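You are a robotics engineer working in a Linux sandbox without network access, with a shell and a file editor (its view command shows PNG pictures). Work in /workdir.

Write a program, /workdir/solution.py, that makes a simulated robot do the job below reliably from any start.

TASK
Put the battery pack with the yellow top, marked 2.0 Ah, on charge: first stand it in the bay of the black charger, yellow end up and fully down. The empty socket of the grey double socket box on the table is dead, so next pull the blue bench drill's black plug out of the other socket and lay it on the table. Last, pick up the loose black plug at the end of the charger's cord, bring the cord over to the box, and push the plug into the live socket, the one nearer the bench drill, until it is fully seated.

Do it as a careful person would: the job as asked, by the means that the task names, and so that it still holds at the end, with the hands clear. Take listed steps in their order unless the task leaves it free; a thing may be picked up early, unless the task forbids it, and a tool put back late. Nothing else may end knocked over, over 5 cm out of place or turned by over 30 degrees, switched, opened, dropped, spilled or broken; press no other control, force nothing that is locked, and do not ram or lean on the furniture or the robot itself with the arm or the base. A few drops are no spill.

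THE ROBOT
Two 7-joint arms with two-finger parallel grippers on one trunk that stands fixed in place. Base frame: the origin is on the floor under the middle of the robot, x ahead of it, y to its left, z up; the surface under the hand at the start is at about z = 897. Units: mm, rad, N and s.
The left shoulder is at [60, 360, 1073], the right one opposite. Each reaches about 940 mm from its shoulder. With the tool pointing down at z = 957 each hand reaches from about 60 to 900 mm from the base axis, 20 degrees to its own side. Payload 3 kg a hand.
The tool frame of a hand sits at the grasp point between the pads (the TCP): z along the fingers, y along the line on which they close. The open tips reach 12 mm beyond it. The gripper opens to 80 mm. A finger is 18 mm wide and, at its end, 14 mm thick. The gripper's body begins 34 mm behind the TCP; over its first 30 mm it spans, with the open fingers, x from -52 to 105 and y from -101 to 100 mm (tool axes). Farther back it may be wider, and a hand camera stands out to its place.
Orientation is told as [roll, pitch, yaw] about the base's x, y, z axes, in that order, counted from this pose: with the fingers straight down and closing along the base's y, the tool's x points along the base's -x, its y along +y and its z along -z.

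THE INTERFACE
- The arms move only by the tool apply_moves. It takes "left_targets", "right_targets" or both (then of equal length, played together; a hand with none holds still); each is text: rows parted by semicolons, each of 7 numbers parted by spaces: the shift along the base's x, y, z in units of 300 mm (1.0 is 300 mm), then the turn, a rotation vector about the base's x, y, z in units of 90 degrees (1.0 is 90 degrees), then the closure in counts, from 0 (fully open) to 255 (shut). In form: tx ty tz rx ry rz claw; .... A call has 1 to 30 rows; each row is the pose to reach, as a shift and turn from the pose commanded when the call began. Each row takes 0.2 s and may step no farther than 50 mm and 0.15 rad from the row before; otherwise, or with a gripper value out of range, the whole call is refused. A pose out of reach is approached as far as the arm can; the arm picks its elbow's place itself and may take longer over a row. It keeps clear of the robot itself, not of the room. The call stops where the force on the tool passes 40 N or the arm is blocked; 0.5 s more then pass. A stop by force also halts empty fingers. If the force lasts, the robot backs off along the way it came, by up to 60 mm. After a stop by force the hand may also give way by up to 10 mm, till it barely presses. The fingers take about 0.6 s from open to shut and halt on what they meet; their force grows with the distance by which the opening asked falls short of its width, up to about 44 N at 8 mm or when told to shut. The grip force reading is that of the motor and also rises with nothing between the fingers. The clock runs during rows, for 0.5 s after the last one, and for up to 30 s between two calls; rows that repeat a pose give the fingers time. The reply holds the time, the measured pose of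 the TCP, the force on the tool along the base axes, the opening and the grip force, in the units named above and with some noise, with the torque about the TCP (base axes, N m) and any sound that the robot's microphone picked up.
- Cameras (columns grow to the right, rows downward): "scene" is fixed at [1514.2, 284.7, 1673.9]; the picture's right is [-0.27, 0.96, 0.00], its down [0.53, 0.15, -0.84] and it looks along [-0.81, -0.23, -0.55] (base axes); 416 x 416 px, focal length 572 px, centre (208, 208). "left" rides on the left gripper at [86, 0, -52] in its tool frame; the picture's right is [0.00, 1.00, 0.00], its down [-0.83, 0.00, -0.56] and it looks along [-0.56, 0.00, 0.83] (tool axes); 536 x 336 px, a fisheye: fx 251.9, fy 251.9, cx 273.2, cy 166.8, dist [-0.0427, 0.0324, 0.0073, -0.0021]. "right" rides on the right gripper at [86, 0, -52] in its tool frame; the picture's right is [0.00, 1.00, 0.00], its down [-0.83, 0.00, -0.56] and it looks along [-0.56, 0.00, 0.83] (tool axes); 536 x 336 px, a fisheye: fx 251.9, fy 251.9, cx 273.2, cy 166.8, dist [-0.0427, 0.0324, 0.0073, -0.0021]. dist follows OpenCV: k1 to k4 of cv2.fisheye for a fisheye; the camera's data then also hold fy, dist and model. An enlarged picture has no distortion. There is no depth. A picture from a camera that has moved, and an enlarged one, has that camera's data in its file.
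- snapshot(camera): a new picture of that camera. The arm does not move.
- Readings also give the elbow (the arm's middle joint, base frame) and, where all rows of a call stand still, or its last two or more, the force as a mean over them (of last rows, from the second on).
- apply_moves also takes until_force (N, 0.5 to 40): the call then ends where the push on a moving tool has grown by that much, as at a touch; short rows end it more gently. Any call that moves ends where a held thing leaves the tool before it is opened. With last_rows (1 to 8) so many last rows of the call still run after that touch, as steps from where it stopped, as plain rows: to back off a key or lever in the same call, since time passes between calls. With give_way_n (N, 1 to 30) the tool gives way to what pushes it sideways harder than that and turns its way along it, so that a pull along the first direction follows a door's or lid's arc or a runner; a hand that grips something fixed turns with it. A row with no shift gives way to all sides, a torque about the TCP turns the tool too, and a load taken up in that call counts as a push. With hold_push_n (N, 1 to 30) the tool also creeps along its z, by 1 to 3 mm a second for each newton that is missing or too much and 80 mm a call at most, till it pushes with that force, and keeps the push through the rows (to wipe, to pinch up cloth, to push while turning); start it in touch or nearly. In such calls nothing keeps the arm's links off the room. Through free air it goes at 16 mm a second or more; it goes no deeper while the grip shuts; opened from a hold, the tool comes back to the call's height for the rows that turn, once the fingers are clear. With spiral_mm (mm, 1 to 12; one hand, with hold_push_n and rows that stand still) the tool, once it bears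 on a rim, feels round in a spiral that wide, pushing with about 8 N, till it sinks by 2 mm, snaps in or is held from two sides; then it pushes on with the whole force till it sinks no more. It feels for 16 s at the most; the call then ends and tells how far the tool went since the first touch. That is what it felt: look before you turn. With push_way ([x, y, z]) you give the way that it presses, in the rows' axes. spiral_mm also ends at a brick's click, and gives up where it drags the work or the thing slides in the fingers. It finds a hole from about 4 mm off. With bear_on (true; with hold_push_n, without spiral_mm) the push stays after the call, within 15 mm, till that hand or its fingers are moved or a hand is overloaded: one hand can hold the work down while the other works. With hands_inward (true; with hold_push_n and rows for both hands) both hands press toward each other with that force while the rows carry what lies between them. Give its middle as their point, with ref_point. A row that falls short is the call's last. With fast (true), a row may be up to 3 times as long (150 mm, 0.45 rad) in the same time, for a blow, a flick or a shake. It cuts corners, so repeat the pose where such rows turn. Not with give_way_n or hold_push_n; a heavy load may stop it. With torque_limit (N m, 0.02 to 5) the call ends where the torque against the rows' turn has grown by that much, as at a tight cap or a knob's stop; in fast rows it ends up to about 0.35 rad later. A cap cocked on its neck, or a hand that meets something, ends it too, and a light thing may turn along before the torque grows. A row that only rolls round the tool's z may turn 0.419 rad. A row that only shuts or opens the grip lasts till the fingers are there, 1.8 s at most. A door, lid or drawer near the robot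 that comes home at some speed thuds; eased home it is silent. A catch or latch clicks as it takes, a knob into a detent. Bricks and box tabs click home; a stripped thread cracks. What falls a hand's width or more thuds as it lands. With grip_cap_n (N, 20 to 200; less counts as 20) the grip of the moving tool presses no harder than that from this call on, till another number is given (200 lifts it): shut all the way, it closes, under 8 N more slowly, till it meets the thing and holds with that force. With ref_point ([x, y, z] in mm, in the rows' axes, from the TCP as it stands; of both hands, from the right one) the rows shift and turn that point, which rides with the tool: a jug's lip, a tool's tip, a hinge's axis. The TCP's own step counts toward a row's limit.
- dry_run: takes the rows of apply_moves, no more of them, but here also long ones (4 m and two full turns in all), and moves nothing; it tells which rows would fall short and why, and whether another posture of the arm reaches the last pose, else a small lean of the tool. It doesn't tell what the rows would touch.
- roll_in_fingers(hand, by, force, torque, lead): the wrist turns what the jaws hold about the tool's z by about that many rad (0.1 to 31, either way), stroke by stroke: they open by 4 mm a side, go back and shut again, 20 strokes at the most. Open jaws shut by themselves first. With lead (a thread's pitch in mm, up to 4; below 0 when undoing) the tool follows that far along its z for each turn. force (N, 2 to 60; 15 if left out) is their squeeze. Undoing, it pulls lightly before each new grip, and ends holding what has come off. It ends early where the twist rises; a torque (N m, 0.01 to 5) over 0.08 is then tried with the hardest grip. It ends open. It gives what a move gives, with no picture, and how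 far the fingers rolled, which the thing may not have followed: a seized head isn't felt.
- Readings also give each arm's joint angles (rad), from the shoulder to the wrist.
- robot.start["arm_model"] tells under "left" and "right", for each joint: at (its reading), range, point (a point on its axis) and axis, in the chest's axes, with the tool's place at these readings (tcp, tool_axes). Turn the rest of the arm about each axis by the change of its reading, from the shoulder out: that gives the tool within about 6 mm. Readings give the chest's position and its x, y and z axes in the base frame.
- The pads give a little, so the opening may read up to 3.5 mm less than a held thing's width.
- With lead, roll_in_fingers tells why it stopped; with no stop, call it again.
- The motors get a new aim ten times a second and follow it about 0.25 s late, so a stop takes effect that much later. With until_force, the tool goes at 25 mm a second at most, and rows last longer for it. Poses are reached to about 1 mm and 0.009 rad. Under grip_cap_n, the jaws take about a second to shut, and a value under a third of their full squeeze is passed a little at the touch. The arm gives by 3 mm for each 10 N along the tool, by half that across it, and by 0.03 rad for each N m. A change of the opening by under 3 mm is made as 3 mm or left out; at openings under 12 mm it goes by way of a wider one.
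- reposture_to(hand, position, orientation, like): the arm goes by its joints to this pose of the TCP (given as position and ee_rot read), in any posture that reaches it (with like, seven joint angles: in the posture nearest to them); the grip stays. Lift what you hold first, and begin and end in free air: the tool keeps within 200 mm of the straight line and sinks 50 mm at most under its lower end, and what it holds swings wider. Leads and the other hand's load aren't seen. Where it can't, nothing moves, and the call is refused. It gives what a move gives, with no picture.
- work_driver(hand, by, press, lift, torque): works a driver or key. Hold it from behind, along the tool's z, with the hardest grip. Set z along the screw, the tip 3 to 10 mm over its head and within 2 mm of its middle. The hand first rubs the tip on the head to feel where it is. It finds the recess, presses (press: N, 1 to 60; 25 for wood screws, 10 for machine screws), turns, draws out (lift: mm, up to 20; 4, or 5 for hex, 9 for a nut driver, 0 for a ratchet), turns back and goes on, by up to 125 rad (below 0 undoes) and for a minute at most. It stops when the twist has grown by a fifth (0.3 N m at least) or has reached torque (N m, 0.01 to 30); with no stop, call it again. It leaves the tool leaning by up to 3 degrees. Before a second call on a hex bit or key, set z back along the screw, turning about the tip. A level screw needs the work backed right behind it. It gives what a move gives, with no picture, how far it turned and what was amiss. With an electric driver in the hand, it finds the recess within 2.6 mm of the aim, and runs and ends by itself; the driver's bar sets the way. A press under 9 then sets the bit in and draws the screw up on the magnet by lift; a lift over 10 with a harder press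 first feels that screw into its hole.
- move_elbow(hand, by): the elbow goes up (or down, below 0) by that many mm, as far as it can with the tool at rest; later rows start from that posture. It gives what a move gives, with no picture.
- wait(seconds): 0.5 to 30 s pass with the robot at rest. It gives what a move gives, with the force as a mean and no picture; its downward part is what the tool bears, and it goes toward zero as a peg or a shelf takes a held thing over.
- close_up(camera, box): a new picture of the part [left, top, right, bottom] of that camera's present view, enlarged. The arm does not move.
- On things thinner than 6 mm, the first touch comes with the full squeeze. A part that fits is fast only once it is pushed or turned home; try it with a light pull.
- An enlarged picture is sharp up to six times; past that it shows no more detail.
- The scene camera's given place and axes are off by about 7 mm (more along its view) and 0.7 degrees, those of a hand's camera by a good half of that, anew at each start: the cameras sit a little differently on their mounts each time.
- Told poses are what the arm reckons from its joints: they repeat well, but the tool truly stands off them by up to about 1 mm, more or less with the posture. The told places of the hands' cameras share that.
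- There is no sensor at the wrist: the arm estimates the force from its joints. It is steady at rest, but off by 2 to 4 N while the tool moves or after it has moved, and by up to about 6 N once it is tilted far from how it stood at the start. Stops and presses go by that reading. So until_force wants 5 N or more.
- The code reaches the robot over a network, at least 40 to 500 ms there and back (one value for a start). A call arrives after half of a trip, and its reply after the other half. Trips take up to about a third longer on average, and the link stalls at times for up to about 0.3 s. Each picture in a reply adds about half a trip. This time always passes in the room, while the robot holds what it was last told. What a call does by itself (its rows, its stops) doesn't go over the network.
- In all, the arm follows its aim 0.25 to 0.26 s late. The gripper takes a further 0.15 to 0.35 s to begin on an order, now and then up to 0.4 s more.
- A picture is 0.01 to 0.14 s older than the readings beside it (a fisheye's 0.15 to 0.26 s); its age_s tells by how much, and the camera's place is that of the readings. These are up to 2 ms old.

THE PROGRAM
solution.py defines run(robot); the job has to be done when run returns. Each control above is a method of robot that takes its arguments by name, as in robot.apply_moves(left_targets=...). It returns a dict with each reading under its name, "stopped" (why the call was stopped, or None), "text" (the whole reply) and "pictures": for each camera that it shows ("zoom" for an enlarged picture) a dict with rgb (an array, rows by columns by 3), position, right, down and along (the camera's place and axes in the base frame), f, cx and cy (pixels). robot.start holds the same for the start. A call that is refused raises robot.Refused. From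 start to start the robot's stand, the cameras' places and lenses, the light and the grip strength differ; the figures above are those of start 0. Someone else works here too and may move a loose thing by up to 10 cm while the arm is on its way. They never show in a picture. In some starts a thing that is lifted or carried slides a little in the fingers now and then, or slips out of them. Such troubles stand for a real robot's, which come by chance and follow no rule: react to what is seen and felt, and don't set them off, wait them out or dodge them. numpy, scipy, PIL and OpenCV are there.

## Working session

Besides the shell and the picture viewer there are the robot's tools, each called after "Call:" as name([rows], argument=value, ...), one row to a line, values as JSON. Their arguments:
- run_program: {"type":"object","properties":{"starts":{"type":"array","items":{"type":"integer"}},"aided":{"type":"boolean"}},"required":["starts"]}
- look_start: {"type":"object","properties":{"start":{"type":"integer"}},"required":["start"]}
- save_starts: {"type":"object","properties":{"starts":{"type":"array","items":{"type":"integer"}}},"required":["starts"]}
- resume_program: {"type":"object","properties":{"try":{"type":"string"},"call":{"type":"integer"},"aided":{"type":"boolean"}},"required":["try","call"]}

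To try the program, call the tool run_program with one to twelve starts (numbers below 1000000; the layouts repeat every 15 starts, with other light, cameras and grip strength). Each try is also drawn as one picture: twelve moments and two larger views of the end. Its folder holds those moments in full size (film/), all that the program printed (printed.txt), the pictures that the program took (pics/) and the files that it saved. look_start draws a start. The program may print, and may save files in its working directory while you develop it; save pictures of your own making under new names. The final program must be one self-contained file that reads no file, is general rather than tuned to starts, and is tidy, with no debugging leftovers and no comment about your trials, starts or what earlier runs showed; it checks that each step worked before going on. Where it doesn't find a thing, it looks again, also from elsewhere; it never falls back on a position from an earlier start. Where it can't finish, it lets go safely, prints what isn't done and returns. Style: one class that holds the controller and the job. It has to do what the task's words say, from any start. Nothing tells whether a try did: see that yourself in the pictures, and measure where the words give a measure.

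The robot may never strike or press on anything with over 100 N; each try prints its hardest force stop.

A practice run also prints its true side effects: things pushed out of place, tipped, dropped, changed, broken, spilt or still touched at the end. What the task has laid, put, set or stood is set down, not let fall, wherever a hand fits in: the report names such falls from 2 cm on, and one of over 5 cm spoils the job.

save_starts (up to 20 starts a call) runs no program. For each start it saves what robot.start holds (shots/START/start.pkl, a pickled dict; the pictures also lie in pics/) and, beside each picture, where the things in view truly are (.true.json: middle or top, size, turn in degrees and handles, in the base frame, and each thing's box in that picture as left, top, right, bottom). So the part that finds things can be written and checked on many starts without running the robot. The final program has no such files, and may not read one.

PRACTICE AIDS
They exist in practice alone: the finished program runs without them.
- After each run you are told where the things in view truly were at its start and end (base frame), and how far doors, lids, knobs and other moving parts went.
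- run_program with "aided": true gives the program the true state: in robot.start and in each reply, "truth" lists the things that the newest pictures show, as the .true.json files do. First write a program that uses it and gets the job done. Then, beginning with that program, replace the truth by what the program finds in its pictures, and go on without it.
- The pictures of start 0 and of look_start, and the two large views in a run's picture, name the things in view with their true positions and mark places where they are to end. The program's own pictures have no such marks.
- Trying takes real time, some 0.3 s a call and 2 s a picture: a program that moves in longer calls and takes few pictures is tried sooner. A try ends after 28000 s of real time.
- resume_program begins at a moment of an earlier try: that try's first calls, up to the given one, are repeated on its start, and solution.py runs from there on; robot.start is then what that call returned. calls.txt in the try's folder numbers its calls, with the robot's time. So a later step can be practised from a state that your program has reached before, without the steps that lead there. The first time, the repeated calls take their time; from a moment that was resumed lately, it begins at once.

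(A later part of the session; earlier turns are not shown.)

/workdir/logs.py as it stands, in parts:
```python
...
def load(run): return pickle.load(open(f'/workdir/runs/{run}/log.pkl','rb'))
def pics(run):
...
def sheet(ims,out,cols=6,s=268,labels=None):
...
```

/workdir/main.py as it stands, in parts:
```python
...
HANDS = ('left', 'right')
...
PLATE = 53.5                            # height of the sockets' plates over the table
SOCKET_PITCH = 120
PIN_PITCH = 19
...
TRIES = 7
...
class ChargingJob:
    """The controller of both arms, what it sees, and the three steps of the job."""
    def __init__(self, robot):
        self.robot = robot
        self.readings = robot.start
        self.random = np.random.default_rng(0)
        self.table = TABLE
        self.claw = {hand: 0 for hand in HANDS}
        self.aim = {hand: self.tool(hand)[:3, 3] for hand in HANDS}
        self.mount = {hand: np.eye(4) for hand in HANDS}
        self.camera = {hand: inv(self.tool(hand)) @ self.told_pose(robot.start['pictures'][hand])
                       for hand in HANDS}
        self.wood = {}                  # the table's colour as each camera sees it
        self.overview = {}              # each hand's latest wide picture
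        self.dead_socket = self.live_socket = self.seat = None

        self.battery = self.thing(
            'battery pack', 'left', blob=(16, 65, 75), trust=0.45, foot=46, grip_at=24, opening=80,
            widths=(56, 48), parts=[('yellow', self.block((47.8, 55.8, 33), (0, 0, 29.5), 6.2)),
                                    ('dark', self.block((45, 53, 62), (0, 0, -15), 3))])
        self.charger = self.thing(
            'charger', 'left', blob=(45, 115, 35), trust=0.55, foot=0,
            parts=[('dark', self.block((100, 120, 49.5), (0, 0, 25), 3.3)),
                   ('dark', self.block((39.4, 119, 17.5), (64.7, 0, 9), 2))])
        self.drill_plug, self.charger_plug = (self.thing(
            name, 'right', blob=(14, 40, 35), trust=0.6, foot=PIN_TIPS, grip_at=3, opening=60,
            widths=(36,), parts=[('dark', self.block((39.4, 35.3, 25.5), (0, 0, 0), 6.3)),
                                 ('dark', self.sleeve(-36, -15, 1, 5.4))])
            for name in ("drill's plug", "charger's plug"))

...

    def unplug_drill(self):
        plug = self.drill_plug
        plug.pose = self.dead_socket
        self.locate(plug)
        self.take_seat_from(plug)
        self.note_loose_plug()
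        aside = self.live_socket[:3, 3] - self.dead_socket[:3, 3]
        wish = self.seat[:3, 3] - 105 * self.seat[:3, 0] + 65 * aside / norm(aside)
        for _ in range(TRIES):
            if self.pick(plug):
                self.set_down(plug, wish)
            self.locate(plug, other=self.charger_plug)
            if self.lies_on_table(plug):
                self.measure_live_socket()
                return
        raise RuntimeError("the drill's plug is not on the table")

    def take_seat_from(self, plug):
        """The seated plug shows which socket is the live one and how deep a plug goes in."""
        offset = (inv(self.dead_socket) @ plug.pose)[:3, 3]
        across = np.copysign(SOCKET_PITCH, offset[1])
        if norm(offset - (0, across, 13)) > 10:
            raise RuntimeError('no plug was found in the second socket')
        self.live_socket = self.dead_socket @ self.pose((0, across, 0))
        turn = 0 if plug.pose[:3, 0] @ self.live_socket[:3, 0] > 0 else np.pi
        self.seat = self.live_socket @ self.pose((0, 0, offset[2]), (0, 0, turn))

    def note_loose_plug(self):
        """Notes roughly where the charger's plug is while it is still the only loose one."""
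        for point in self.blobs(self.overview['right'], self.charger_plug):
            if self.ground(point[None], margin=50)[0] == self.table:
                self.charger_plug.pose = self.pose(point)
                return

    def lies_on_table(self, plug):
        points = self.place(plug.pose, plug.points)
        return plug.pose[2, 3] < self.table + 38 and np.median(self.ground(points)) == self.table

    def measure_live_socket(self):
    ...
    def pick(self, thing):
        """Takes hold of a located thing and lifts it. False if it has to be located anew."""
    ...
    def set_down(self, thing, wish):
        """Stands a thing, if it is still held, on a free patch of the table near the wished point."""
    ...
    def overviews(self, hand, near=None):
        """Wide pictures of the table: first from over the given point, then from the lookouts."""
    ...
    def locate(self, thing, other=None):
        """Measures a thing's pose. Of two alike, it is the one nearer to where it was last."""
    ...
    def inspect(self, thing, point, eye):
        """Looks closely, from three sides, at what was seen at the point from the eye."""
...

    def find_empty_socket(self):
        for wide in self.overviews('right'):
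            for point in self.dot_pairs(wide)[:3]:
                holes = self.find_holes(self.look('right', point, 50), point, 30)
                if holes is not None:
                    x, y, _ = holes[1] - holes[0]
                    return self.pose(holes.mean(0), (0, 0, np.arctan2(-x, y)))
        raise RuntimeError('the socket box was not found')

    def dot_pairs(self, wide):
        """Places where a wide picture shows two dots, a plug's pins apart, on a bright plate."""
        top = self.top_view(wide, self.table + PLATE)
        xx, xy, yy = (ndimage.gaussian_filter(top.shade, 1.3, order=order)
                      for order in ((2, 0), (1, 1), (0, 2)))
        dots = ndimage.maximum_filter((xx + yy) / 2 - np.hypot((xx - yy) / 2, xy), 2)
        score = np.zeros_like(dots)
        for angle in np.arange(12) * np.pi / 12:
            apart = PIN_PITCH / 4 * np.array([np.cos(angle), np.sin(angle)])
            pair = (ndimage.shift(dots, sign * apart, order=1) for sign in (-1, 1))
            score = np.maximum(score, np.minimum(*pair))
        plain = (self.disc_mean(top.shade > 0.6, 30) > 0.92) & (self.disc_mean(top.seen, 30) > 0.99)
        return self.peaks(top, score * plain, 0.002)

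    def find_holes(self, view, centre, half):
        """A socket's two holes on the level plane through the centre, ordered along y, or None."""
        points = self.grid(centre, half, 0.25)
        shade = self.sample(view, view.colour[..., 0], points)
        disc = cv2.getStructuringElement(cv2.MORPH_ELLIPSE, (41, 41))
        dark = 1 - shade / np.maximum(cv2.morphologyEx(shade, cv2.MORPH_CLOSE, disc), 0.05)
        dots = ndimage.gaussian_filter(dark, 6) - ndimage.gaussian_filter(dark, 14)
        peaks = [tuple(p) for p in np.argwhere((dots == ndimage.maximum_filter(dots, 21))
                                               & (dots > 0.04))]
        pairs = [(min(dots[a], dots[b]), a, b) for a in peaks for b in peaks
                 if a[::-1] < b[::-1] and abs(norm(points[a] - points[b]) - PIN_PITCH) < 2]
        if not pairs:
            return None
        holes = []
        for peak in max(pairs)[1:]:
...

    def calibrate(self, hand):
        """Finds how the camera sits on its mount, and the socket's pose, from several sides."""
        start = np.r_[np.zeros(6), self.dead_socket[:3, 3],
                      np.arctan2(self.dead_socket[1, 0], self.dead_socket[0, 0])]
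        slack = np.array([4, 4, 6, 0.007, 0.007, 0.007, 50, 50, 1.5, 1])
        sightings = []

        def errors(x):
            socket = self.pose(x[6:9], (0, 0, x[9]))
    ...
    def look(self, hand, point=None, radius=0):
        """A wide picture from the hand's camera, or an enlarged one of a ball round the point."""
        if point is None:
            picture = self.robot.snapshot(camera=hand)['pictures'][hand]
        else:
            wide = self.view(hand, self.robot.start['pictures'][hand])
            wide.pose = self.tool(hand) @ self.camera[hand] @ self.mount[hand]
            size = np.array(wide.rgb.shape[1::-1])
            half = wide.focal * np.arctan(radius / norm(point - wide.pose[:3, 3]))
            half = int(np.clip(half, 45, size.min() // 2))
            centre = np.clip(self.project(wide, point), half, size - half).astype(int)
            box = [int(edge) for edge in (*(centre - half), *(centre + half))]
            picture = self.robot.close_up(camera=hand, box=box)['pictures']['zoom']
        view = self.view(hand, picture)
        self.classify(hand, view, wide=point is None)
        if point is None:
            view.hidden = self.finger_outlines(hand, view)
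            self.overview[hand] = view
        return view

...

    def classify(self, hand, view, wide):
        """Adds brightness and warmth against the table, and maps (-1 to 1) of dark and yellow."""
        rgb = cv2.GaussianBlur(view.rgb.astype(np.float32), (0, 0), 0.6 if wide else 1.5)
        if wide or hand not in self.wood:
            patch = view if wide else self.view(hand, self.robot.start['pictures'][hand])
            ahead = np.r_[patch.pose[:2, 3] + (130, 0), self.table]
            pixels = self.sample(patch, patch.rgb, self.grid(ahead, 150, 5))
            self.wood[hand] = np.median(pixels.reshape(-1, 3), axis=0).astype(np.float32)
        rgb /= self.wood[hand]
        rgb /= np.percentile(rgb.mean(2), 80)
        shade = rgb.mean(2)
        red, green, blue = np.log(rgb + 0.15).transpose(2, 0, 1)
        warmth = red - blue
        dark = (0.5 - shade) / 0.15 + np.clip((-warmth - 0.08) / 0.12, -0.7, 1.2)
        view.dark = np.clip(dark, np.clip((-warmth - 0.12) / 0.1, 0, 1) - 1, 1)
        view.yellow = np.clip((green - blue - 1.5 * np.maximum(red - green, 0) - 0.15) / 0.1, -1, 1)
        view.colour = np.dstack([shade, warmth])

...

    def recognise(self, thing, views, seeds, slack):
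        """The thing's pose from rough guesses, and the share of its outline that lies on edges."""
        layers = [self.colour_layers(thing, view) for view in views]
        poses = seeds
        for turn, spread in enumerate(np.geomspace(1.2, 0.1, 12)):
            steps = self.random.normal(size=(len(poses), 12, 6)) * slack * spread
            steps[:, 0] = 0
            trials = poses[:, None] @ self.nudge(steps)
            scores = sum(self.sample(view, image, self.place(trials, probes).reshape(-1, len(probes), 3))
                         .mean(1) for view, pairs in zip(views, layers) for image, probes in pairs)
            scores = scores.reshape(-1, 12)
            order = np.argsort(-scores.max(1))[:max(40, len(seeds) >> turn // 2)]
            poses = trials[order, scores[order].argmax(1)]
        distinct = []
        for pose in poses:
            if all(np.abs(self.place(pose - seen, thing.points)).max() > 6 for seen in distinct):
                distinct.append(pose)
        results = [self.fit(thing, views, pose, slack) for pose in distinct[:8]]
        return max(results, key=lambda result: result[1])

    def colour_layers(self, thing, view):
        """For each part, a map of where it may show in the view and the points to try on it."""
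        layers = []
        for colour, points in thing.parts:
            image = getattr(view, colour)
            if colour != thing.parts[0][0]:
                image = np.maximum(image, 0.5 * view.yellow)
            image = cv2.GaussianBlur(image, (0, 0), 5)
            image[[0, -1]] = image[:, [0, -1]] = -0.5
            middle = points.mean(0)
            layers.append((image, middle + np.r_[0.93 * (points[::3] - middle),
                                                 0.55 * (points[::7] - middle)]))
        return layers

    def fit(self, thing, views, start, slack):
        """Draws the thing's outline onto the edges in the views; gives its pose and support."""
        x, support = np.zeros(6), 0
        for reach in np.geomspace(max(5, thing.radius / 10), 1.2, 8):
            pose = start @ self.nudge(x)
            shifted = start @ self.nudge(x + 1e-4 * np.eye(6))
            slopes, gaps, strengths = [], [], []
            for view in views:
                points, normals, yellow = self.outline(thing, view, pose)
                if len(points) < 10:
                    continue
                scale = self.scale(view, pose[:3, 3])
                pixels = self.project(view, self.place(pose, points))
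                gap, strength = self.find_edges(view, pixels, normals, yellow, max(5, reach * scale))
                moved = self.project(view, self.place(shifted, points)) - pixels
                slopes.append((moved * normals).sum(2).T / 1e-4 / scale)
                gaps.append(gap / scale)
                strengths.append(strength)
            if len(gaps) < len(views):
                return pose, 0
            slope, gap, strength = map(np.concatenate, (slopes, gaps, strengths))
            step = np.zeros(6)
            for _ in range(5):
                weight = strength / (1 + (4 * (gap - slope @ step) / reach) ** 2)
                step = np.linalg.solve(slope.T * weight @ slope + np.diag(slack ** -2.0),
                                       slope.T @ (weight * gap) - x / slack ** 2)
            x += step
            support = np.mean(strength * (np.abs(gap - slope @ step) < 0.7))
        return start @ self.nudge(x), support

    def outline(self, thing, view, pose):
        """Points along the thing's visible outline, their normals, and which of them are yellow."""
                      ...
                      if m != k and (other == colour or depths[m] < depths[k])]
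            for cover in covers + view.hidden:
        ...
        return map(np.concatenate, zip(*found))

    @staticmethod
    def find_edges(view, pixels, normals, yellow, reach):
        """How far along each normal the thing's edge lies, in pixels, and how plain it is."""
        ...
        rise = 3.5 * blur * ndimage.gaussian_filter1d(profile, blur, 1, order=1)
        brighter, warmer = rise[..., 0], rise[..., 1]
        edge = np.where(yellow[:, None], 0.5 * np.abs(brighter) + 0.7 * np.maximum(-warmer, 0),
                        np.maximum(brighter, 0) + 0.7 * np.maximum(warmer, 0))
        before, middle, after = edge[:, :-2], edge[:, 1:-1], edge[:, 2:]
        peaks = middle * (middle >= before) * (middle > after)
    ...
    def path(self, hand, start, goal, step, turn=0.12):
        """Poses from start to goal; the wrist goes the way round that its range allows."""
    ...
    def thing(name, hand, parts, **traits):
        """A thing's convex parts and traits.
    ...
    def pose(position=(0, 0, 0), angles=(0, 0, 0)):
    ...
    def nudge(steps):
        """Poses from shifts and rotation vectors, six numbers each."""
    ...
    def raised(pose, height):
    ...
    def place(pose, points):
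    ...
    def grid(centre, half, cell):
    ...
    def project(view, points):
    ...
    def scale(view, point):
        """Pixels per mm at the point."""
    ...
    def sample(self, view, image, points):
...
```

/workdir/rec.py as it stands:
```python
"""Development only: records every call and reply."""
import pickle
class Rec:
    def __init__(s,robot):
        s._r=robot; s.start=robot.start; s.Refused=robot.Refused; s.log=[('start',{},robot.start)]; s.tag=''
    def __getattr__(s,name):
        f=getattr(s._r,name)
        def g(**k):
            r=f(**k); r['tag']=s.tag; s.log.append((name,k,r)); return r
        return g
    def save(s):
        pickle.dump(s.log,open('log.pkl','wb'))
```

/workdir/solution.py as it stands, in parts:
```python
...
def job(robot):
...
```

```bash
cd /workdir; python - <<'E'
s=open('main.py').read()
a=s.index("    def find_empty_socket(self):"); b=s.index("    def calibrate(")
s=s[:a]+'''    def find_empty_socket(self):
        """Searches the table, tile by tile, for a pair of holes in a plain, bright plate."""
        for wide in self.overviews('right'):
            for ahead, aside in ((300, 0), (300, 180), (300, -180), (120, 0), (120, 180)):
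                tile = np.r_[wide.pose[:2, 3] + (ahead, aside), self.table + PLATE]
                holes = self.find_holes(self.look('right', tile, 150), tile, 120)
                if holes is not None:
                    holes = self.find_holes(self.look('right', holes[0], 50), holes[0], 30)
                if holes is not None:
                    x, y, _ = holes[1] - holes[0]
                    return self.pose(holes.mean(0), (0, 0, np.arctan2(-x, y)))
        raise RuntimeError('the socket box was not found')

    def find_holes(self, view, centre, half):
        """A socket's two holes on the level plane through the centre, ordered along y, or None."""
        points = self.grid(centre, half, 1 / 3)
        shade = self.sample(view, view.colour[..., 0], points)
        plate = cv2.morphologyEx(shade, cv2.MORPH_CLOSE, np.ones((31, 31), np.uint8))
        dark = 1 - shade / np.maximum(plate, 0.05)
        dots = cv2.GaussianBlur(dark, (0, 0), 4.5) - cv2.GaussianBlur(dark, (0, 0), 10)
        peaks = [tuple(peak) for peak in np.argwhere(
            (dots == ndimage.maximum_filter(dots, 17)) & (dots > 0.04) & (plate > 0.5))]
        pairs = [(min(dots[a], dots[b]), a, b) for a in peaks for b in peaks
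                 if a[::-1] < b[::-1] and abs(norm(points[a] - points[b]) - PIN_PITCH) < 2]
        for _, *pair in sorted(pairs, reverse=True)[:20]:
            gaps = [norm(points - points[peak], axis=2) for peak in pair]
            around = shade[(np.minimum(*gaps) > 5) & (np.minimum(*gaps) < 12)]
            if np.percentile(around, 3) < 0.75 * np.median(around):
                continue
            holes = []
            for near in (gap < 4.5 for gap in gaps):
                weight = np.clip(2 * dark[near] / np.percentile(dark[near], 90) - 0.5, 0, 1)
                holes.append(weight @ points[near] / weight.sum())
            return np.array(holes)
        return None

'''+s[b:]
a=s.index("    def unplug_drill(self):"); b=s.index("    def lies_on_table(")
s=s[:a]+'''    def unplug_drill(self):
        plug = self.drill_plug
        self.find_live_socket()
        aside = self.live_socket[:3, 3] - self.dead_socket[:3, 3]
        wish = self.seat[:3, 3] - 105 * self.seat[:3, 0] + 65 * aside / norm(aside)
        for _ in range(TRIES):
            if self.pick(plug):
                self.set_down(plug, wish)
            self.locate(plug)
            if self.lies_on_table(plug):
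                self.measure_live_socket()
                return
        raise RuntimeError("the drill's plug is not on the table")

    def find_live_socket(self):
        """The drill's plug shows which socket is the live one, and how a seated plug stands."""
        plug = self.drill_plug
        sockets = [self.dead_socket @ self.pose((0, side * SOCKET_PITCH, 0)) for side in (-1, 1)]
        for wide in self.overviews('right'):
            for socket in sorted(sockets, key=lambda socket: -self.sample(
                    wide, wide.dark, self.grid(socket[:3, 3] + (0, 0, 13), 16, 2)).mean()):
                plug.pose = self.raised(socket, 13)
                plug.pose, support = self.inspect(plug, plug.pose[:3, 3], wide.pose[:3, 3])
                offset = inv(socket) @ plug.pose
                if support > plug.trust and norm(offset[:3, 3] - (0, 0, 13)) < 5:
                    turn = 0 if offset[0, 0] > 0 else np.pi
                    self.live_socket = socket
                    self.seat = socket @ self.pose((0, 0, offset[2, 3]), (0, 0, turn))
                    return
        raise RuntimeError("the drill's plug was not found in the socket box")

'''+s[b:]
s=s.replace("""        self.wood = {}                  # the table's colour as each camera sees it
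""","""        self.wood = {hand: self.table_colour(hand) for hand in HANDS}
""")
s=s.replace("        self.classify(hand, view, wide=point is None)\n","        self.classify(view, blur=0.6 if point is None else 1.5)\n")
a=s.index("    def classify("); b=s.index("        rgb /= np.percentile")
s=s[:a]+'''    def table_colour(self, hand):
        view = self.view(hand, self.robot.start['pictures'][hand])
        patch = self.grid(np.r_[view.pose[:2, 3] + (130, 0), self.table], 150, 5)
        return np.median(self.sample(view, view.rgb, patch), axis=(0, 1)).astype(np.float32)

    def classify(self, view, blur):
        """Adds brightness and warmth against the table, and maps (-1 to 1) of dark and yellow."""
        rgb = cv2.GaussianBlur(view.rgb.astype(np.float32), (0, 0), blur) / self.wood[view.hand]
'''+s[b:]
open('main.py','w').write(s)
E
cat > t7.py <<'E'
import pickle,sys,numpy as np,cv2,time
from logs import *
from main import *
np.set_printoptions(precision=1,suppress=True,linewidth=170)
M=pickle.load(open('mounts.pkl','rb'))
class R:
    def __init__(s,st): s.start=st
def draw(j,thing,v,pose):
    im=v.rgb.copy(); p,_,_=j.outline(thing,v,pose)
    for u in j.project(v,j.place(pose,p)): cv2.circle(im,(int(u[0]*16),int(u[1]*16)),30,(255,0,0),-1,cv2.LINE_AA,4)
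    return im
if __name__=='__main__':
  ims=[]
  for r in('008_start0','008_start2','008_start4'):
    P=pics(r); j=ChargingJob(R(load(r)[0][2])); j.table=897.5
    for h in HANDS: j.mount[h]=j.nudge(M[r,h])
    def V(i):
        v=j.view(P[i]['hand'],P[i]['pic']); j.classify(v,1.5); return v
    j.take_stand=lambda *a:None
    for thing,name,idx in((j.battery,'battery pack',(19,20,21)),(j.charger,'battery charger',(15,16,17)),(j.charger_plug,'charger plug',(37,39,40)),(j.drill_plug,'drill plug',(7,8,9)),(j.drill_plug,'drill plug',(32,33,33))):
        vs=[V(i) for i in idx]; it=iter(vs); j.look=lambda *a:next(it)
        T=P[idx[0]]['T'][name]; c=np.array(T['centre'],float); eye=c+[-130,0,330]; pt=c+[8,-6,0]+(eye-c)*(897+thing.blob[2]-c[2])/330
        t=time.time(); pose,sup=j.inspect(thing,pt,eye)
        print(r,name,round(sup,2),pose[:3,3]-(pose[:3,2]*9.5 if 'plug' in name else 0)-c,Rotation.from_matrix(pose[:3,:3]).as_euler('xyz',degrees=True),T['yaw'],T['tilt'],round(time.time()-t,1))
    v=V(7); S=np.array([P[7]['T']['socket']['centre'][0]-40,-50,951.]); t=time.time(); print(j.find_holes(v,S,120),time.time()-t)
    print([None if j.find_holes(V(i),S+[40,30+(50 if r[-1]=='2' else 0),0],35) is None else 1 for i in(2,3,4,5,6,10,11,12,13,14)])
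E
python t7.py
```

```text
008_start0 battery pack 0.87 [-0.1  0.4  0.4] [ 0.2  0.2 -0.5] 90.0 0 0.5
008_start0 battery charger 0.77 [-17.5   0.3 -24.5] [0.3 0.1 0. ] 90.0 0 0.2
008_start0 charger plug 0.43 [5.6 6.  9. ] [ 178.1  -68.4 -127.8] 50.0 9 0.4
008_start0 drill plug 0.4 [-1.2  8.1  5.7] [-50.3 -52.4 132.9] -90.0 0 0.3
008_start0 drill plug 0.31 [ 6.8  1.4 -0. ] [153.9  59.3 -22. ] -104.0 19 0.4
[[799.4 -29.4 951. ]
 [799.3 -10.5 951. ]] 0.14980840682983398
[1, 1, 1, 1, 1, 1, 1, 1, 1, 1]
008_start2 battery pack 0.9 [-0.   0.2  0.1] [ 0.3  0.  -0.2] 90.0 0 0.5
008_start2 battery charger 0.84 [-16.9   0.4 -24.4] [ 0.5  0.  -0. ] 90.0 0 0.3
008_start2 charger plug 0.34 [ 1.8 -1.7 -3.8] [  1.1  63.9 -44.8] 45.0 21 0.4
008_start2 drill plug 0.5 [-3.   7.6 10.3] [-59.8 -48.1 141.5] -90.0 0 0.3
008_start2 drill plug 0.3 [7.1 1.6 1.5] [162.8  59.1 -11.7] -102.0 19 0.4
[[750.2  21.1 951. ]
 [750.1  40.1 951. ]] 0.14173555374145508
[1, 1, 1, 1, 1, 1, 1, 1, 1, 1]
008_start4 battery pack 0.87 [-0.5  0.5  0.5] [0.2 0.3 0.3] 90.0 0 0.5
008_start4 battery charger 0.82 [-17.1   0.3 -24.8] [ 0.1  0.1 -0. ] 90.0 0 0.2
008_start4 charger plug 0.4 [ -6.1 -10.8   9. ] [  24.   -77.7 -153.5] 51.0 9 0.4
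008_start4 drill plug 0.88 [-0.3  0.2 -1. ] [-0.3  0.   0. ] -90.0 0 0.4
008_start4 drill plug 0.43 [ 4.1 -8.4  3.9] [-175.7  -62.5   73.1] -103.0 19 0.4
[[749.7 -29.7 951. ]
 [749.6 -10.7 951. ]] 0.14016151428222656
[1, 1, 1, 1, 1, 1, 1, 1, 1, 1]
```

```bash
cd /workdir; python - <<'E'
s=open('main.py').read()
a=s.index("    def recognise("); b=s.index("    def fit(")
s=s[:a]+'''    def recognise(self, thing, views, seeds, slack):
        """The thing's pose from rough guesses, and the share of its outline that lies on edges.

        A random search moves the guesses onto the thing's colours, dropping the worst as it goes;
        the best of them are then fitted to the edges.
        """
        layers = []
        for view in views:
            for colour, points in thing.parts:
                image = cv2.GaussianBlur(getattr(view, colour), (0, 0), 4)
                image[[0, -1]] = image[:, [0, -1]] = -0.5
                layers.append((view, image, points))
        poses = seeds
        for turn, spread in enumerate(np.geomspace(1.2, 0.1, 16)):
            steps = self.random.normal(size=(len(poses), 10, 6)) * slack * spread
            steps[:, 0] = 0
            trials = (poses[:, None] @ self.nudge(steps)).reshape(-1, 4, 4)
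            scores = sum(self.likeness(*layer, trials) for layer in layers).reshape(-1, 10)
            order = np.argsort(-scores.max(1))[:max(40, len(seeds) >> turn // 4)]
            poses = trials[10 * order + scores[order].argmax(1)]
        distinct = [] if thing.pose is None else [thing.pose]
        for pose in poses:
            if all(np.abs(self.place(pose - seen, thing.points)).max() > 5 for seen in distinct):
                distinct.append(pose)
        results = [self.fit(thing, views, pose, slack) for pose in distinct[:12]]
        return max(results, key=lambda result: result[1])

    def likeness(self, view, image, points, poses):
        """For each pose, how well a part's outline has the colour within and not without."""
        angles = np.arange(32) * np.pi / 16
        ways = np.c_[np.cos(angles), np.sin(angles)].astype(np.float32)
        pixels = self.project(view, self.place(poses, points)).astype(np.float32) - 0.5
        farthest = (ways[::2] @ pixels.transpose(0, 2, 1)).argmax(2)
        rim = np.repeat(np.take_along_axis(pixels, farthest[..., None], 1), 2, axis=1)
        rim = (rim + np.roll(rim, -1, axis=1)) / 2
        band = ways * np.float32(2 * self.scale(view, poses[0, :3, 3]))
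        core, within, without = (
            cv2.remap(image, probes, None, cv2.INTER_LINEAR, borderMode=cv2.BORDER_REPLICATE).mean(1)
            for probes in ((rim + pixels.mean(1, keepdims=True)) / 2, rim - band, rim + band))
        return (core + within - without) * np.ptp(points, axis=0).min() ** 0.5

'''+s[b:]
open('main.py','w').write(s)
t=open('t7.py').read()
t=t[:t.index("    v=V(7)")]+"""        if 'plug' in name: ims+=[draw(j,thing,v,pose) for v in vs[:2]]+[np.clip(v.dark*127+128,0,255).astype(np.uint8) for v in vs[:1]]
  sheet(ims,'view/a.png',9,210)
"""
open('t7.py','w').write(t)
E
python t7.py
```

```text
008_start0 battery pack 0.87 [-0.1  0.4  0.4] [ 0.2  0.2 -0.5] 90.0 0 1.4
008_start0 battery charger 0.78 [-17.5   0.3 -23.9] [-0.   0.3  0.1] 90.0 0 0.7
008_start0 charger plug 0.99 [0.2 0.3 0.1] [ -1.8  -8.9 140.3] 50.0 9 1.2
008_start0 drill plug 0.75 [ 0.2  0.6 -1.2] [1.1 0.5 0. ] -90.0 0 1.1
008_start0 drill plug 0.92 [-0.2  0.3 -0.3] [  0.7  19.3 -13.7] -104.0 19 1.1
008_start2 battery pack 0.9 [-0.   0.2  0.1] [ 0.3  0.  -0.2] 90.0 0 1.5
008_start2 battery charger 0.85 [-16.9   0.1 -24.8] [ 0.1  0.1 -0.1] 90.0 0 0.7
008_start2 charger plug 0.99 [ 0.2 -0.2  0.3] [  0.2 -21.3 134.6] 45.0 21 1.2
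008_start2 drill plug 0.85 [-0.5  0.5  0.5] [1.3 0.5 0.3] -90.0 0 1.2
008_start2 drill plug 0.31 [-8.   2.8 -6.1] [21.5 56.8 19.1] -102.0 19 1.3
008_start4 battery pack 0.87 [-0.5  0.5  0.5] [0.2 0.3 0.3] 90.0 0 1.6
008_start4 battery charger 0.81 [-17.1   0.3 -24.7] [ 0. -0. -0.] 90.0 0 0.6
008_start4 charger plug 0.98 [-0.2 -0.1 -0.8] [ -0.3  -9.2 140.9] 51.0 9 1.2
008_start4 drill plug 0.88 [-0.3  0.2 -1. ] [-0.3  0.   0. ] -90.0 0 1.2
008_start4 drill plug 0.46 [ 0.2 -6.2  3.9] [-43.9  16.  -11. ] -103.0 19 1.2
```

View /workdir/view/a.png

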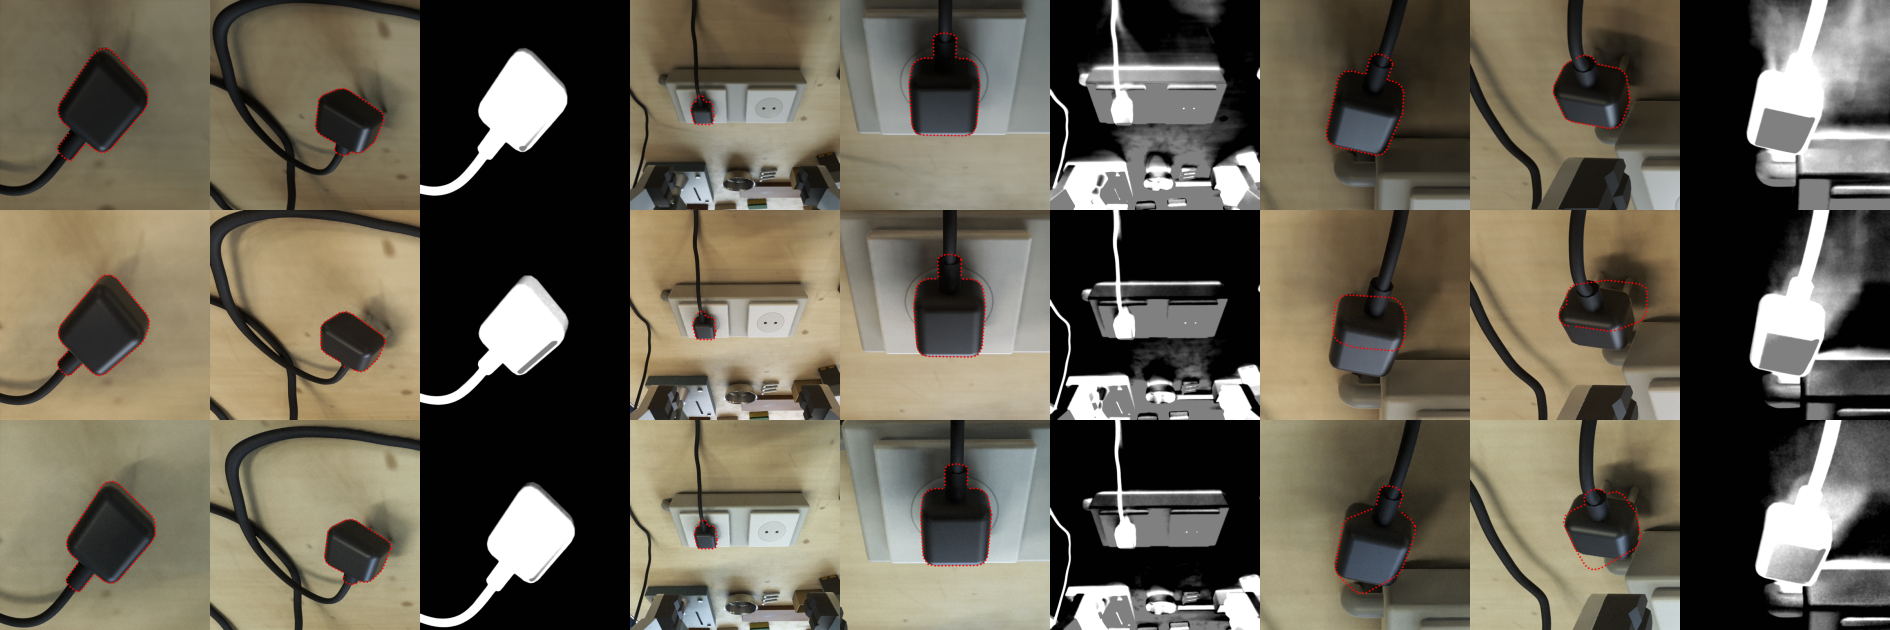

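```bash
cd /workdir; python - <<'E'
s=open('main.py').read()
s=s.replace("""                image = cv2.GaussianBlur(getattr(view, colour), (0, 0), 4)
                image[[0, -1]] = image[:, [0, -1]] = -0.5
                layers.append((view, image, points))
""","""                image = np.dstack([np.sqrt(view.colour[..., 0]), view.colour[..., 1],
                                   getattr(view, colour)])
                layers.append((view, cv2.GaussianBlur(image, (0, 0), 3), colour, points))
""")
s=s.replace('''    def likeness(self, view, image, points, poses):
        """For each pose, how well a part's outline has the colour within and not without."""''','''    def likeness(self, view, image, colour, points, poses):
        """For each pose, how well a part's outline holds its colour and runs along edges."""''')
s=s.replace("""            cv2.remap(image, probes, None, cv2.INTER_LINEAR, borderMode=cv2.BORDER_REPLICATE).mean(1)
            for probes in ((rim + pixels.mean(1, keepdims=True)) / 2, rim - band, rim + band))
        return (core + within - without) * np.ptp(points, axis=0).min() ** 0.5
""","""            cv2.remap(image, probes, None, cv2.INTER_LINEAR, borderMode=cv2.BORDER_REPLICATE)
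            for probes in ((rim + pixels.mean(1, keepdims=True)) / 2, rim - band, rim + band))
        edge = np.tanh(4 * self.edge_strength(without - within, colour == 'yellow'))
        score = 3 * edge + 0.5 * (core[..., 2] + within[..., 2] - without[..., 2])
        return score.mean(1) * np.ptp(points, axis=0).min() ** 0.5

    @staticmethod
    def edge_strength(rise, yellow):
        \"\"\"How much a rise in brightness and warmth, going outward, looks like a part's edge.\"\"\"
        brighter, warmer = rise[..., 0], rise[..., 1]
        return np.where(yellow, 0.5 * np.abs(brighter) + 0.7 * np.maximum(-warmer, 0),
                        np.maximum(brighter, 0) + 0.7 * np.maximum(warmer, 0))
""")
s=s.replace("""        brighter, warmer = rise[..., 0], rise[..., 1]
        edge = np.where(yellow[:, None], 0.5 * np.abs(brighter) + 0.7 * np.maximum(-warmer, 0),
                        np.maximum(brighter, 0) + 0.7 * np.maximum(warmer, 0))
""","""        edge = self.edge_strength(rise, yellow[:, None])
""")
s=s.replace("""    @staticmethod
    def find_edges(view,""","""    def find_edges(self, view,""")
open('main.py','w').write(s)
t=open('t7.py').read()
t=t.replace("it=iter(vs); j.look=lambda *a:next(it)","import itertools; it=itertools.cycle(vs); j.look=lambda *a:next(it)")
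t=t.replace("        print(r,name,round(sup,2)","        more=[round(j.inspect(thing,pt+j.random.normal(size=3)*[8,8,0],eye)[1],2) for _ in range(5)]\n        print(r,name,np.array(more)*100,round(sup,2)")
open('t7.py','w').write(t)
E
python t7.py
```

```text
008_start0 battery pack [87. 87. 88. 87. 87.] 0.87 [-0.1  0.4  0.4] [ 0.2  0.2 -0.5] 90.0 0 10.1
008_start0 battery charger [77. 78. 78. 77. 78.] 0.77 [-17.3   0.4 -24. ] [ 0.2 -0.1  0.1] 90.0 0 5.1
008_start0 charger plug [99. 99. 99. 99. 99.] 0.99 [0.2 0.3 0.1] [ -1.8  -8.9 140.3] 50.0 9 7.8
008_start0 drill plug [75. 75. 75. 75. 75.] 0.75 [ 0.2  0.6 -1.2] [1.1 0.5 0. ] -90.0 0 7.4
008_start0 drill plug [92. 92. 92. 92. 92.] 0.92 [-0.2  0.3 -0.3] [  0.7  19.3 -13.7] -104.0 19 7.9
008_start2 battery pack [90. 90. 90. 90. 90.] 0.9 [-0.   0.2  0.1] [ 0.3  0.  -0.2] 90.0 0 9.5
008_start2 battery charger [84. 86. 85. 86. 84.] 0.86 [-17.    0.2 -24.5] [ 0.1  0.1 -0.1] 90.0 0 4.8
008_start2 charger plug [99. 99. 99. 99. 99.] 0.99 [ 0.2 -0.2  0.3] [  0.2 -21.4 134.6] 45.0 21 7.8
008_start2 drill plug [85. 85. 85. 85. 85.] 0.85 [-0.5  0.5  0.5] [1.3 0.5 0.3] -90.0 0 7.7
008_start2 drill plug [92. 92. 92. 92. 92.] 0.92 [ 0.1 -0.2 -0. ] [  0.1  19.6 -12.3] -102.0 19 7.9
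008_start4 battery pack [87. 87. 87. 87. 87.] 0.87 [-0.5  0.5  0.5] [0.2 0.3 0.3] 90.0 0 9.5
008_start4 battery charger [82. 82. 82. 81. 80.] 0.81 [-17.1   0.3 -24.6] [-0.  -0.1  0. ] 90.0 0 5.1
008_start4 charger plug [98. 98. 98. 98. 98.] 0.98 [-0.2 -0.1 -0.8] [ -0.3  -9.2 140.9] 51.0 9 8.1
008_start4 drill plug [88. 88. 88. 88. 88.] 0.88 [-0.3  0.2 -1. ] [-0.3  0.   0. ] -90.0 0 7.7
008_start4 drill plug [88. 88. 88. 88. 88.] 0.88 [-0.2 -0.  -0.7] [  0.2  19.3 -13.3] -103.0 19 7.9
```

```bash
cd /workdir; df -h . | tail -1; du -sh runs; cat > shim.py <<'E'
"""Development only: records calls and traces the job."""
import pickle, traceback, numpy as np, cv2, copy
from scipy.spatial.transform import Rotation
NAMES={'battery pack':'battery pack','charger':'battery charger',"drill's plug":'drill plug',"charger's plug":'charger plug'}
class Rec:
    def __init__(s,robot):
        s._r=robot; s.start=robot.start; s.Refused=robot.Refused; s.log=[('start',{},robot.start)]; s.T={}; s.out=None
    def __getattr__(s,name):
        f=getattr(s._r,name)
        def g(**k):
            r=f(**k); s.log.append((name,k,r))
            for t in r.get('truth') or []:
                if not(t['name']=='battery pack' and t['centre'][0]>940): s.T[t['name']]=t
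            if name=='apply_moves' and (r.get('stopped') or r.get('heard')):
                h='left' if 'left_targets' in k else 'right'
                s.out(f"   . {h} {r[h+'_position']} op {r[h+'_opening']} {(r.get('stopped') or '').split(': ')[-1][:45]} | {r.get('heard')}")
            return r
        return g
    def save(s):
        L=[]
        for n,k,r in s.log:
            r=dict(r)
            if r.get('pictures'): r['pictures']={c:dict(p,rgb=cv2.imencode('.png',np.ascontiguousarray(p['rgb']))[1]) for c,p in r['pictures'].items()}
            L.append((n,k,r))
        pickle.dump(L,open('log.pkl','wb'))
def fmt(p): return f"{np.round(p[:3,3],1).tolist()} {np.round(Rotation.from_matrix(p[:3,:3]).as_euler('xyz',degrees=True)).astype(int).tolist()}"
def run(Job,robot,save=True,path='trace.txt',prepare=None):
    rec=Rec(robot); f=open(path,'w'); job=Job(rec); sup=[0]
    def out(t): f.write(f"{len(rec.log)-1:4d} {job.readings['time_s']:6.1f} {t}\n"); f.flush()
    rec.out=out
    def err(thing,pose):
        t=rec.T.get(NAMES[thing.name])
        if t is None: return ''
        c=(pose@{'battery pack':(0,0,0,1),'charger':(17.3,0,24.5,1)}.get(thing.name,(0,0,-9.5,1)))[:3]
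        return f" ERR {np.round(c-t['centre'],1).tolist()} tilt {t['tilt']} yaw {t['yaw']}"
    def wrap(name,say):
        if not hasattr(job,name): return
        m=getattr(job,name)
        def g(*a,**k):
            r=m(*a,**k); t=say(r,*a)
            if t: out(name+' '+t)
            return r
        setattr(job,name,g)
    def keep(r,*a): sup[0]=r[1]
    wrap('fit',keep); wrap('recognise',keep)
    wrap('inspect',lambda r,t,*a:f"{t.name} {r[1]:.2f} {fmt(r[0])}{err(t,r[0])}")
    wrap('still_there',lambda r,t,*a:f"{r} {sup[0]:.2f}{err(t,t.pose)}")
    wrap('measure_hold',lambda r,t:f"{r} {sup[0]:.2f} "+(fmt(t.held)+err(t,t.pose) if r else ''))
    wrap('choose_hold',lambda r,t:fmt(r[0])+f' w{r[1]}')
    wrap('choose_resting_pose',lambda r,*a:fmt(r))
    wrap('can_place',lambda r,*a:None if r else 'False')
    wrap('lower',lambda r,*a:f'{r:.1f}')
    for n in('pick','lower_into_bay','push_into_socket','press_home','set_down','release'): wrap(n,lambda r,*a:str(r))
    wrap('find_empty_socket',lambda r:fmt(r))
    wrap('calibrate',lambda r,h:f"{h} {fmt(job.dead_socket)} mount {np.round(job.mount[h][:3,3],1).tolist()}")
    wrap('measure_live_socket',lambda r:fmt(job.seat))
    try:
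        if prepare: prepare(job)
        job.run()
    except Exception: out(traceback.format_exc()); print(traceback.format_exc()[-600:])
    finally:
        out('end')
        if save: rec.save()
    return job
E
cat > mk.sh <<'E'
#!/bin/bash
cd /workdir; cp main.py solution.py
cat >> solution.py <<'F'


def run(robot):
    import sys; sys.path.insert(0, '/workdir')
    import shim
    shim.run(ChargingJob, robot)
F
E
chmod +x mk.sh; ./mk.sh
```

```text
/dev/vda        252G  1.8G   80G   3% /
409M	runs
```

Call:
run_program(starts=[0,1], aided=true)

```text
start 0: the program ran to its end; ended at 319 s after 227 calls; force stops 0; side effects: none; picture: runs/009_start0/film.png
truly, at the start (base frame, mm): battery pack middle [510.0, 270.0, 943.0], turned 90.0 degrees; charger bay top [680.0, 170.0, 918.0], turned 90.0 degrees; drill plug middle [800.0, -140.0, 955.0], turned -90.0 degrees; charger plug middle [533.0, -69.0, 919.0], turned 91.0 degrees; socket middle [800.0, -140.0, 940.0], turned 90.0 degrees; drill cord middle [770.0, -244.0, 966.0]; battery charger middle [697.0, 170.0, 922.0], turned 90.0 degrees; charger cord middle [536.0, 12.0, 905.0]; wooden mallet middle [690.0, -430.0, 927.0], turned -180.0 degrees; wood oil beaker middle [950.0, 290.0, 967.0], turned 99.0 degrees; brush pot middle [940.0, 430.0, 952.0], turned 114.0 degrees
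truly, at the end (base frame, mm): battery pack middle [682.0, 170.0, 963.0], turned 90.0 degrees; charger bay top [680.0, 170.0, 918.0], turned 90.0 degrees; drill plug middle [704.0, -197.0, 918.0], turned -88.0 degrees; charger plug middle [800.0, -140.0, 955.0], turned -90.0 degrees; socket middle [800.0, -140.0, 940.0], turned 90.0 degrees; wooden mallet middle [690.0, -430.0, 927.0], turned -180.0 degrees; drill cord middle [723.0, -280.0, 968.0]; safety goggles middle [550.0, 650.0, 934.0], turned 90.0 degrees; battery charger middle [697.0, 170.0, 922.0], turned 90.0 degrees
Done: the battery pack is on charge.

start 1: the program ran to its end; ended at 53 s after 83 calls; force stops 0; side effects: none; picture: runs/009_start1/film.png
truly, at the start (base frame, mm): battery pack middle [460.0, 270.0, 943.0], turned 90.0 degrees; charger bay top [630.0, 170.0, 918.0], turned 90.0 degrees; drill plug middle [750.0, -140.0, 955.0], turned -90.0 degrees; charger plug middle [483.0, -69.0, 919.0], turned 91.0 degrees; socket middle [750.0, -140.0, 940.0], turned 90.0 degrees; battery charger middle [647.0, 170.0, 922.0], turned 90.0 degrees; drill cord middle [720.0, -245.0, 966.0]; charger cord middle [486.0, 12.0, 905.0]; wooden mallet middle [640.0, -430.0, 927.0], turned 180.0 degrees; wood oil beaker middle [900.0, 290.0, 967.0], turned 99.0 degrees
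truly, at the end (base frame, mm): battery pack middle [460.0, 270.0, 943.0], turned 90.0 degrees; charger bay top [630.0, 170.0, 918.0], turned 90.0 degrees; drill plug middle [750.0, -140.0, 955.0], turned -90.0 degrees; charger plug middle [483.0, -69.0, 919.0], turned 91.0 degrees; socket middle [750.0, -140.0, 940.0], turned 90.0 degrees; wooden mallet middle [640.0, -430.0, 927.0], turned 180.0 degrees; drill cord middle [720.0, -245.0, 966.0]; battery charger middle [647.0, 170.0, 922.0], turned 90.0 degrees; safety goggles middle [500.0, 650.0, 934.0], turned 90.0 degrees
Stopped: the empty socket's holes could not be measured. Not done: stand the battery pack in the charger; pull the drill's plug and lay it on the table; push the charger's plug into the live socket.
```

```bash
cd /workdir; cat runs/009_start0/trace.txt; cat runs/009_start1/trace.txt
cat > lg.py <<'E'
import pickle,cv2,sys,numpy as np
from logs import sheet
def load(run):
    L=pickle.load(open(f'/workdir/runs/{run}/log.pkl','rb'))
    for n,k,r in L:
        for p in (r.get('pictures') or {}).values(): p['rgb']=cv2.imdecode(p['rgb'],-1)
    return L
if __name__=='__main__':
    L=load(sys.argv[1]); a,b=int(sys.argv[2]),int(sys.argv[3]); S=[(i,list(r['pictures'].values())[0]['rgb']) for i,(n,k,r) in enumerate(L) if a<=i<=b and n in('snapshot','close_up')]
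    cols=int(sys.argv[4]) if len(sys.argv)>4 else 6
    sheet([s[1] for s in S],'/workdir/view/a.png',cols,int(sys.argv[5]) if len(sys.argv)>5 else 230,[s[0] for s in S])
E
python lg.py 009_start1 0 30
```

```text
   6    3.4 find_empty_socket [789.6, -26.7, 950.5] [0, 0, 0]
  21   25.8 calibrate left [799.5, -19.9, 951.3] [0, 0, 0] mount [-5.1, -2.0, 9.3]
  37   47.4 calibrate right [800.1, -19.8, 950.6] [0, 0, 0] mount [-0.5, 1.1, -5.1]
  49   63.8 inspect charger 0.76 [679.5, 169.9, 897.4] [0, 0, 0] ERR [-0.2, -0.0, -0.1] tilt 0 yaw 90.0
  60   77.6 inspect battery pack 0.83 [509.5, 270.0, 943.0] [0, 0, 0] ERR [-0.5, -0.0, 0.0] tilt 0 yaw 90.0
  61   77.6 choose_hold [0.0, 0.0, 24.0] [0, 0, 0] w56
  64   85.3 still_there False 0.10 ERR [-16.5, -88.0, 0.0] tilt 0 yaw 89.0
  64   85.3 pick False
  77   99.8 inspect charger 0.69 [679.6, 170.1, 897.8] [0, 0, 0] ERR [-0.1, 0.1, 0.2] tilt 0 yaw 90.0
  89  113.3 inspect battery pack 0.80 [526.0, 357.5, 942.8] [0, -1, -1] ERR [-0.0, -0.5, -0.2] tilt 0 yaw 89.0
  90  113.3 choose_hold [0.0, 0.0, 24.0] [0, 0, 0] w56
  93  121.5 still_there True 0.90 ERR [-0.1, -0.4, -0.2] tilt 0 yaw 89.0
  95  125.1 still_there True 0.83 ERR [-0.2, -0.3, -0.3] tilt 0 yaw 89.0
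  98  130.2 measure_hold True 0.89 [-1.0, -0.0, -23.8] [0, 1, 0] ERR [-1.3, -0.1, -0.0] tilt 0 yaw 89.0
  98  130.2 pick True
 101  134.5 measure_hold True 0.80 [-0.4, 0.3, -23.7] [0, 1, 0] ERR [-1.0, 0.1, 0.3] tilt 1 yaw 90.0
 104  136.7    . left [679.5, 170.4, 987.4] op 55.8 the force on the tool changed by as much as w | None
 104  141.6 lower -0.9
 106  145.2 release None
 106  145.2 lower_into_bay True
 119  158.8 inspect charger 0.64 [679.2, 170.0, 897.6] [0, 0, 0] ERR [-0.5, 0.0, 0.2] tilt 0 yaw 90.0
 131  172.8 inspect battery pack 0.68 [680.2, 169.3, 963.6] [-2, 3, -1] ERR [-1.8, -0.7, 0.6] tilt 1 yaw 90.0
 145  190.8 inspect drill's plug 0.90 [800.3, -139.9, 963.7] [-1, 0, 0] ERR [0.3, -0.0, -0.8] tilt 0 yaw -90.0
 146  190.8 choose_hold [0.0, 0.0, 3.0] [0, 0, 0] w36
 150  199.6 still_there True 0.94 ERR [0.6, 0.2, -0.7] tilt 0 yaw -90.0
 152  203.2 still_there True 0.85 ERR [0.0, 0.4, -0.6] tilt 0 yaw -90.0
 154  205.4    . right [800.3, -139.6, 1003.9] op 35.5  | pop
 155  208.4 measure_hold True 0.78 [-0.8, 0.5, -2.6] [1, 2, 0] ERR [-0.6, -0.1, -0.2] tilt 0 yaw -90.0
 155  208.4 pick True
 156  208.4 choose_resting_pose [687.3, -204.3, 929.1] [0, 0, 0]
 159  212.1 measure_hold True 0.79 [-0.8, 0.4, -2.7] [0, 1, 0] ERR [-0.4, 0.5, 0.0] tilt 1 yaw -90.0
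 161  213.8    . right [688.0, -204.4, 931.9] op 35.5 the force on the tool changed by as much as w | None
 161  219.0 lower 0.2
 163  222.6 release None
 163  222.6 set_down None
 177  238.1 inspect drill's plug 0.91 [707.4, -196.6, 926.5] [-1, 21, 2] ERR [0.0, 0.1, -0.4] tilt 20 yaw -88.0
 180  244.2 measure_live_socket [800.1, -139.9, 963.7] [0, 0, 0]
 191  256.9 inspect charger's plug 0.98 [530.2, -82.1, 927.7] [0, -15, 130] ERR [-0.4, -0.2, -0.5] tilt 15 yaw 39.0
 192  256.9 choose_hold [0.0, 0.0, 3.0] [0, 0, 0] w36
 196  266.8 still_there True 0.94 ERR [-0.3, -0.4, -0.6] tilt 15 yaw 39.0
 198  270.4 still_there True 0.95 ERR [-0.7, -0.2, -0.5] tilt 15 yaw 39.0
 201  276.0 measure_hold True 0.80 [0.4, 0.0, -3.1] [-2, 1, 0] ERR [0.4, -0.1, -0.1] tilt 15 yaw 39.0
 201  276.0 pick True
 204  282.5 measure_hold True 0.78 [-0.4, 0.6, -2.4] [-1, 2, 0] ERR [-0.4, -0.1, 0.6] tilt 1 yaw -89.0
 206  284.4    . right [799.5, -140.3, 972.9] op 35.5 the force on the tool changed by as much as w | None
 206  288.0 lower 6.8
 207  288.0    . right [800.1, -140.1, 966.1] op 35.5 the force on the tool changed by as much as w | snap
 209  295.6 release None
 209  295.6 push_into_socket True
 225  311.8 inspect charger's plug 0.88 [800.1, -139.8, 963.7] [0, 0, 0] ERR [0.1, 0.2, -0.8] tilt 0 yaw -90.0
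 227  318.5 end
   5    3.3 find_empty_socket [751.7, -197.5, 950.5] [0, 0, -89]
  83   52.5 end
```

View /workdir/view/a.png

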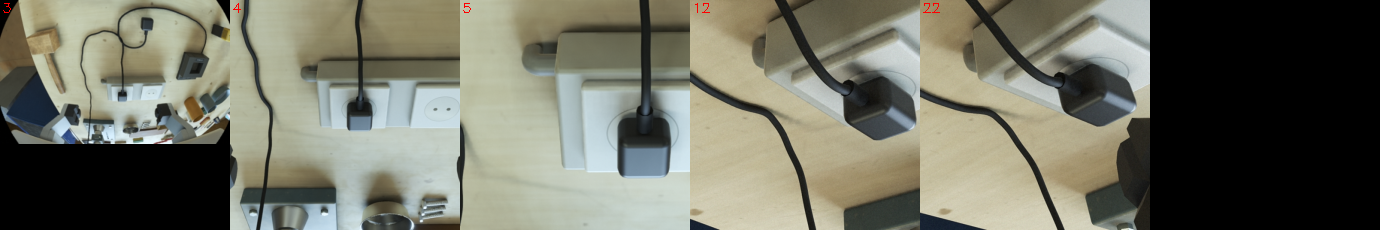

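```bash
cd /workdir; python - <<'E'
s=open('main.py').read()
s=s.replace("""            around = shade[(np.minimum(*gaps) > 5) & (np.minimum(*gaps) < 12)]
            if np.percentile(around, 3) < 0.75 * np.median(around):
                continue
""","""            around = shade[(np.minimum(*gaps) > 5) & (np.minimum(*gaps) < 10)]
            contrast = 1 - max(shade[gap < 1.5].mean() for gap in gaps) / np.median(around)
            if contrast < max(0.15, 2 * (1 - np.percentile(around, 2) / np.median(around))):
                continue
""")
open('main.py','w').write(s)
E
cat > t8.py <<'E'
from t7 import *; import lg
L=lg.load('009_start1'); j=ChargingJob(R(L[0][2]))
def V(h,p): v=j.view(h,p); j.classify(v,1.5); return v
v=V('right',L[4][2]['pictures']['zoom']); print(j.find_holes(v,np.array([744,-160,950.5]),120),j.find_holes(v,np.array([744,-100,950.5]),120))
for r in('008_start0','008_start2','008_start4'):
    P=pics(r); j=ChargingJob(R(load(r)[0][2])); S=np.array(P[7]['T']['socket']['centre'])+[0,120,11]
    print([None if j.find_holes(V(P[i]['hand'],P[i]['pic']),S,35) is None else 1 for i in(2,3,4,5,6,7,10,11,12,13,14)])
E
python t8.py; ./mk.sh
```

```text
None [[755.3 -28.7 950.5]
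 [755.2  -9.6 950.5]]
[1, 1, 1, 1, 1, 1, 1, 1, 1, 1, 1]
[1, 1, 1, 1, 1, 1, 1, 1, 1, 1, 1]
[1, 1, 1, 1, 1, 1, 1, 1, 1, 1, 1]
```

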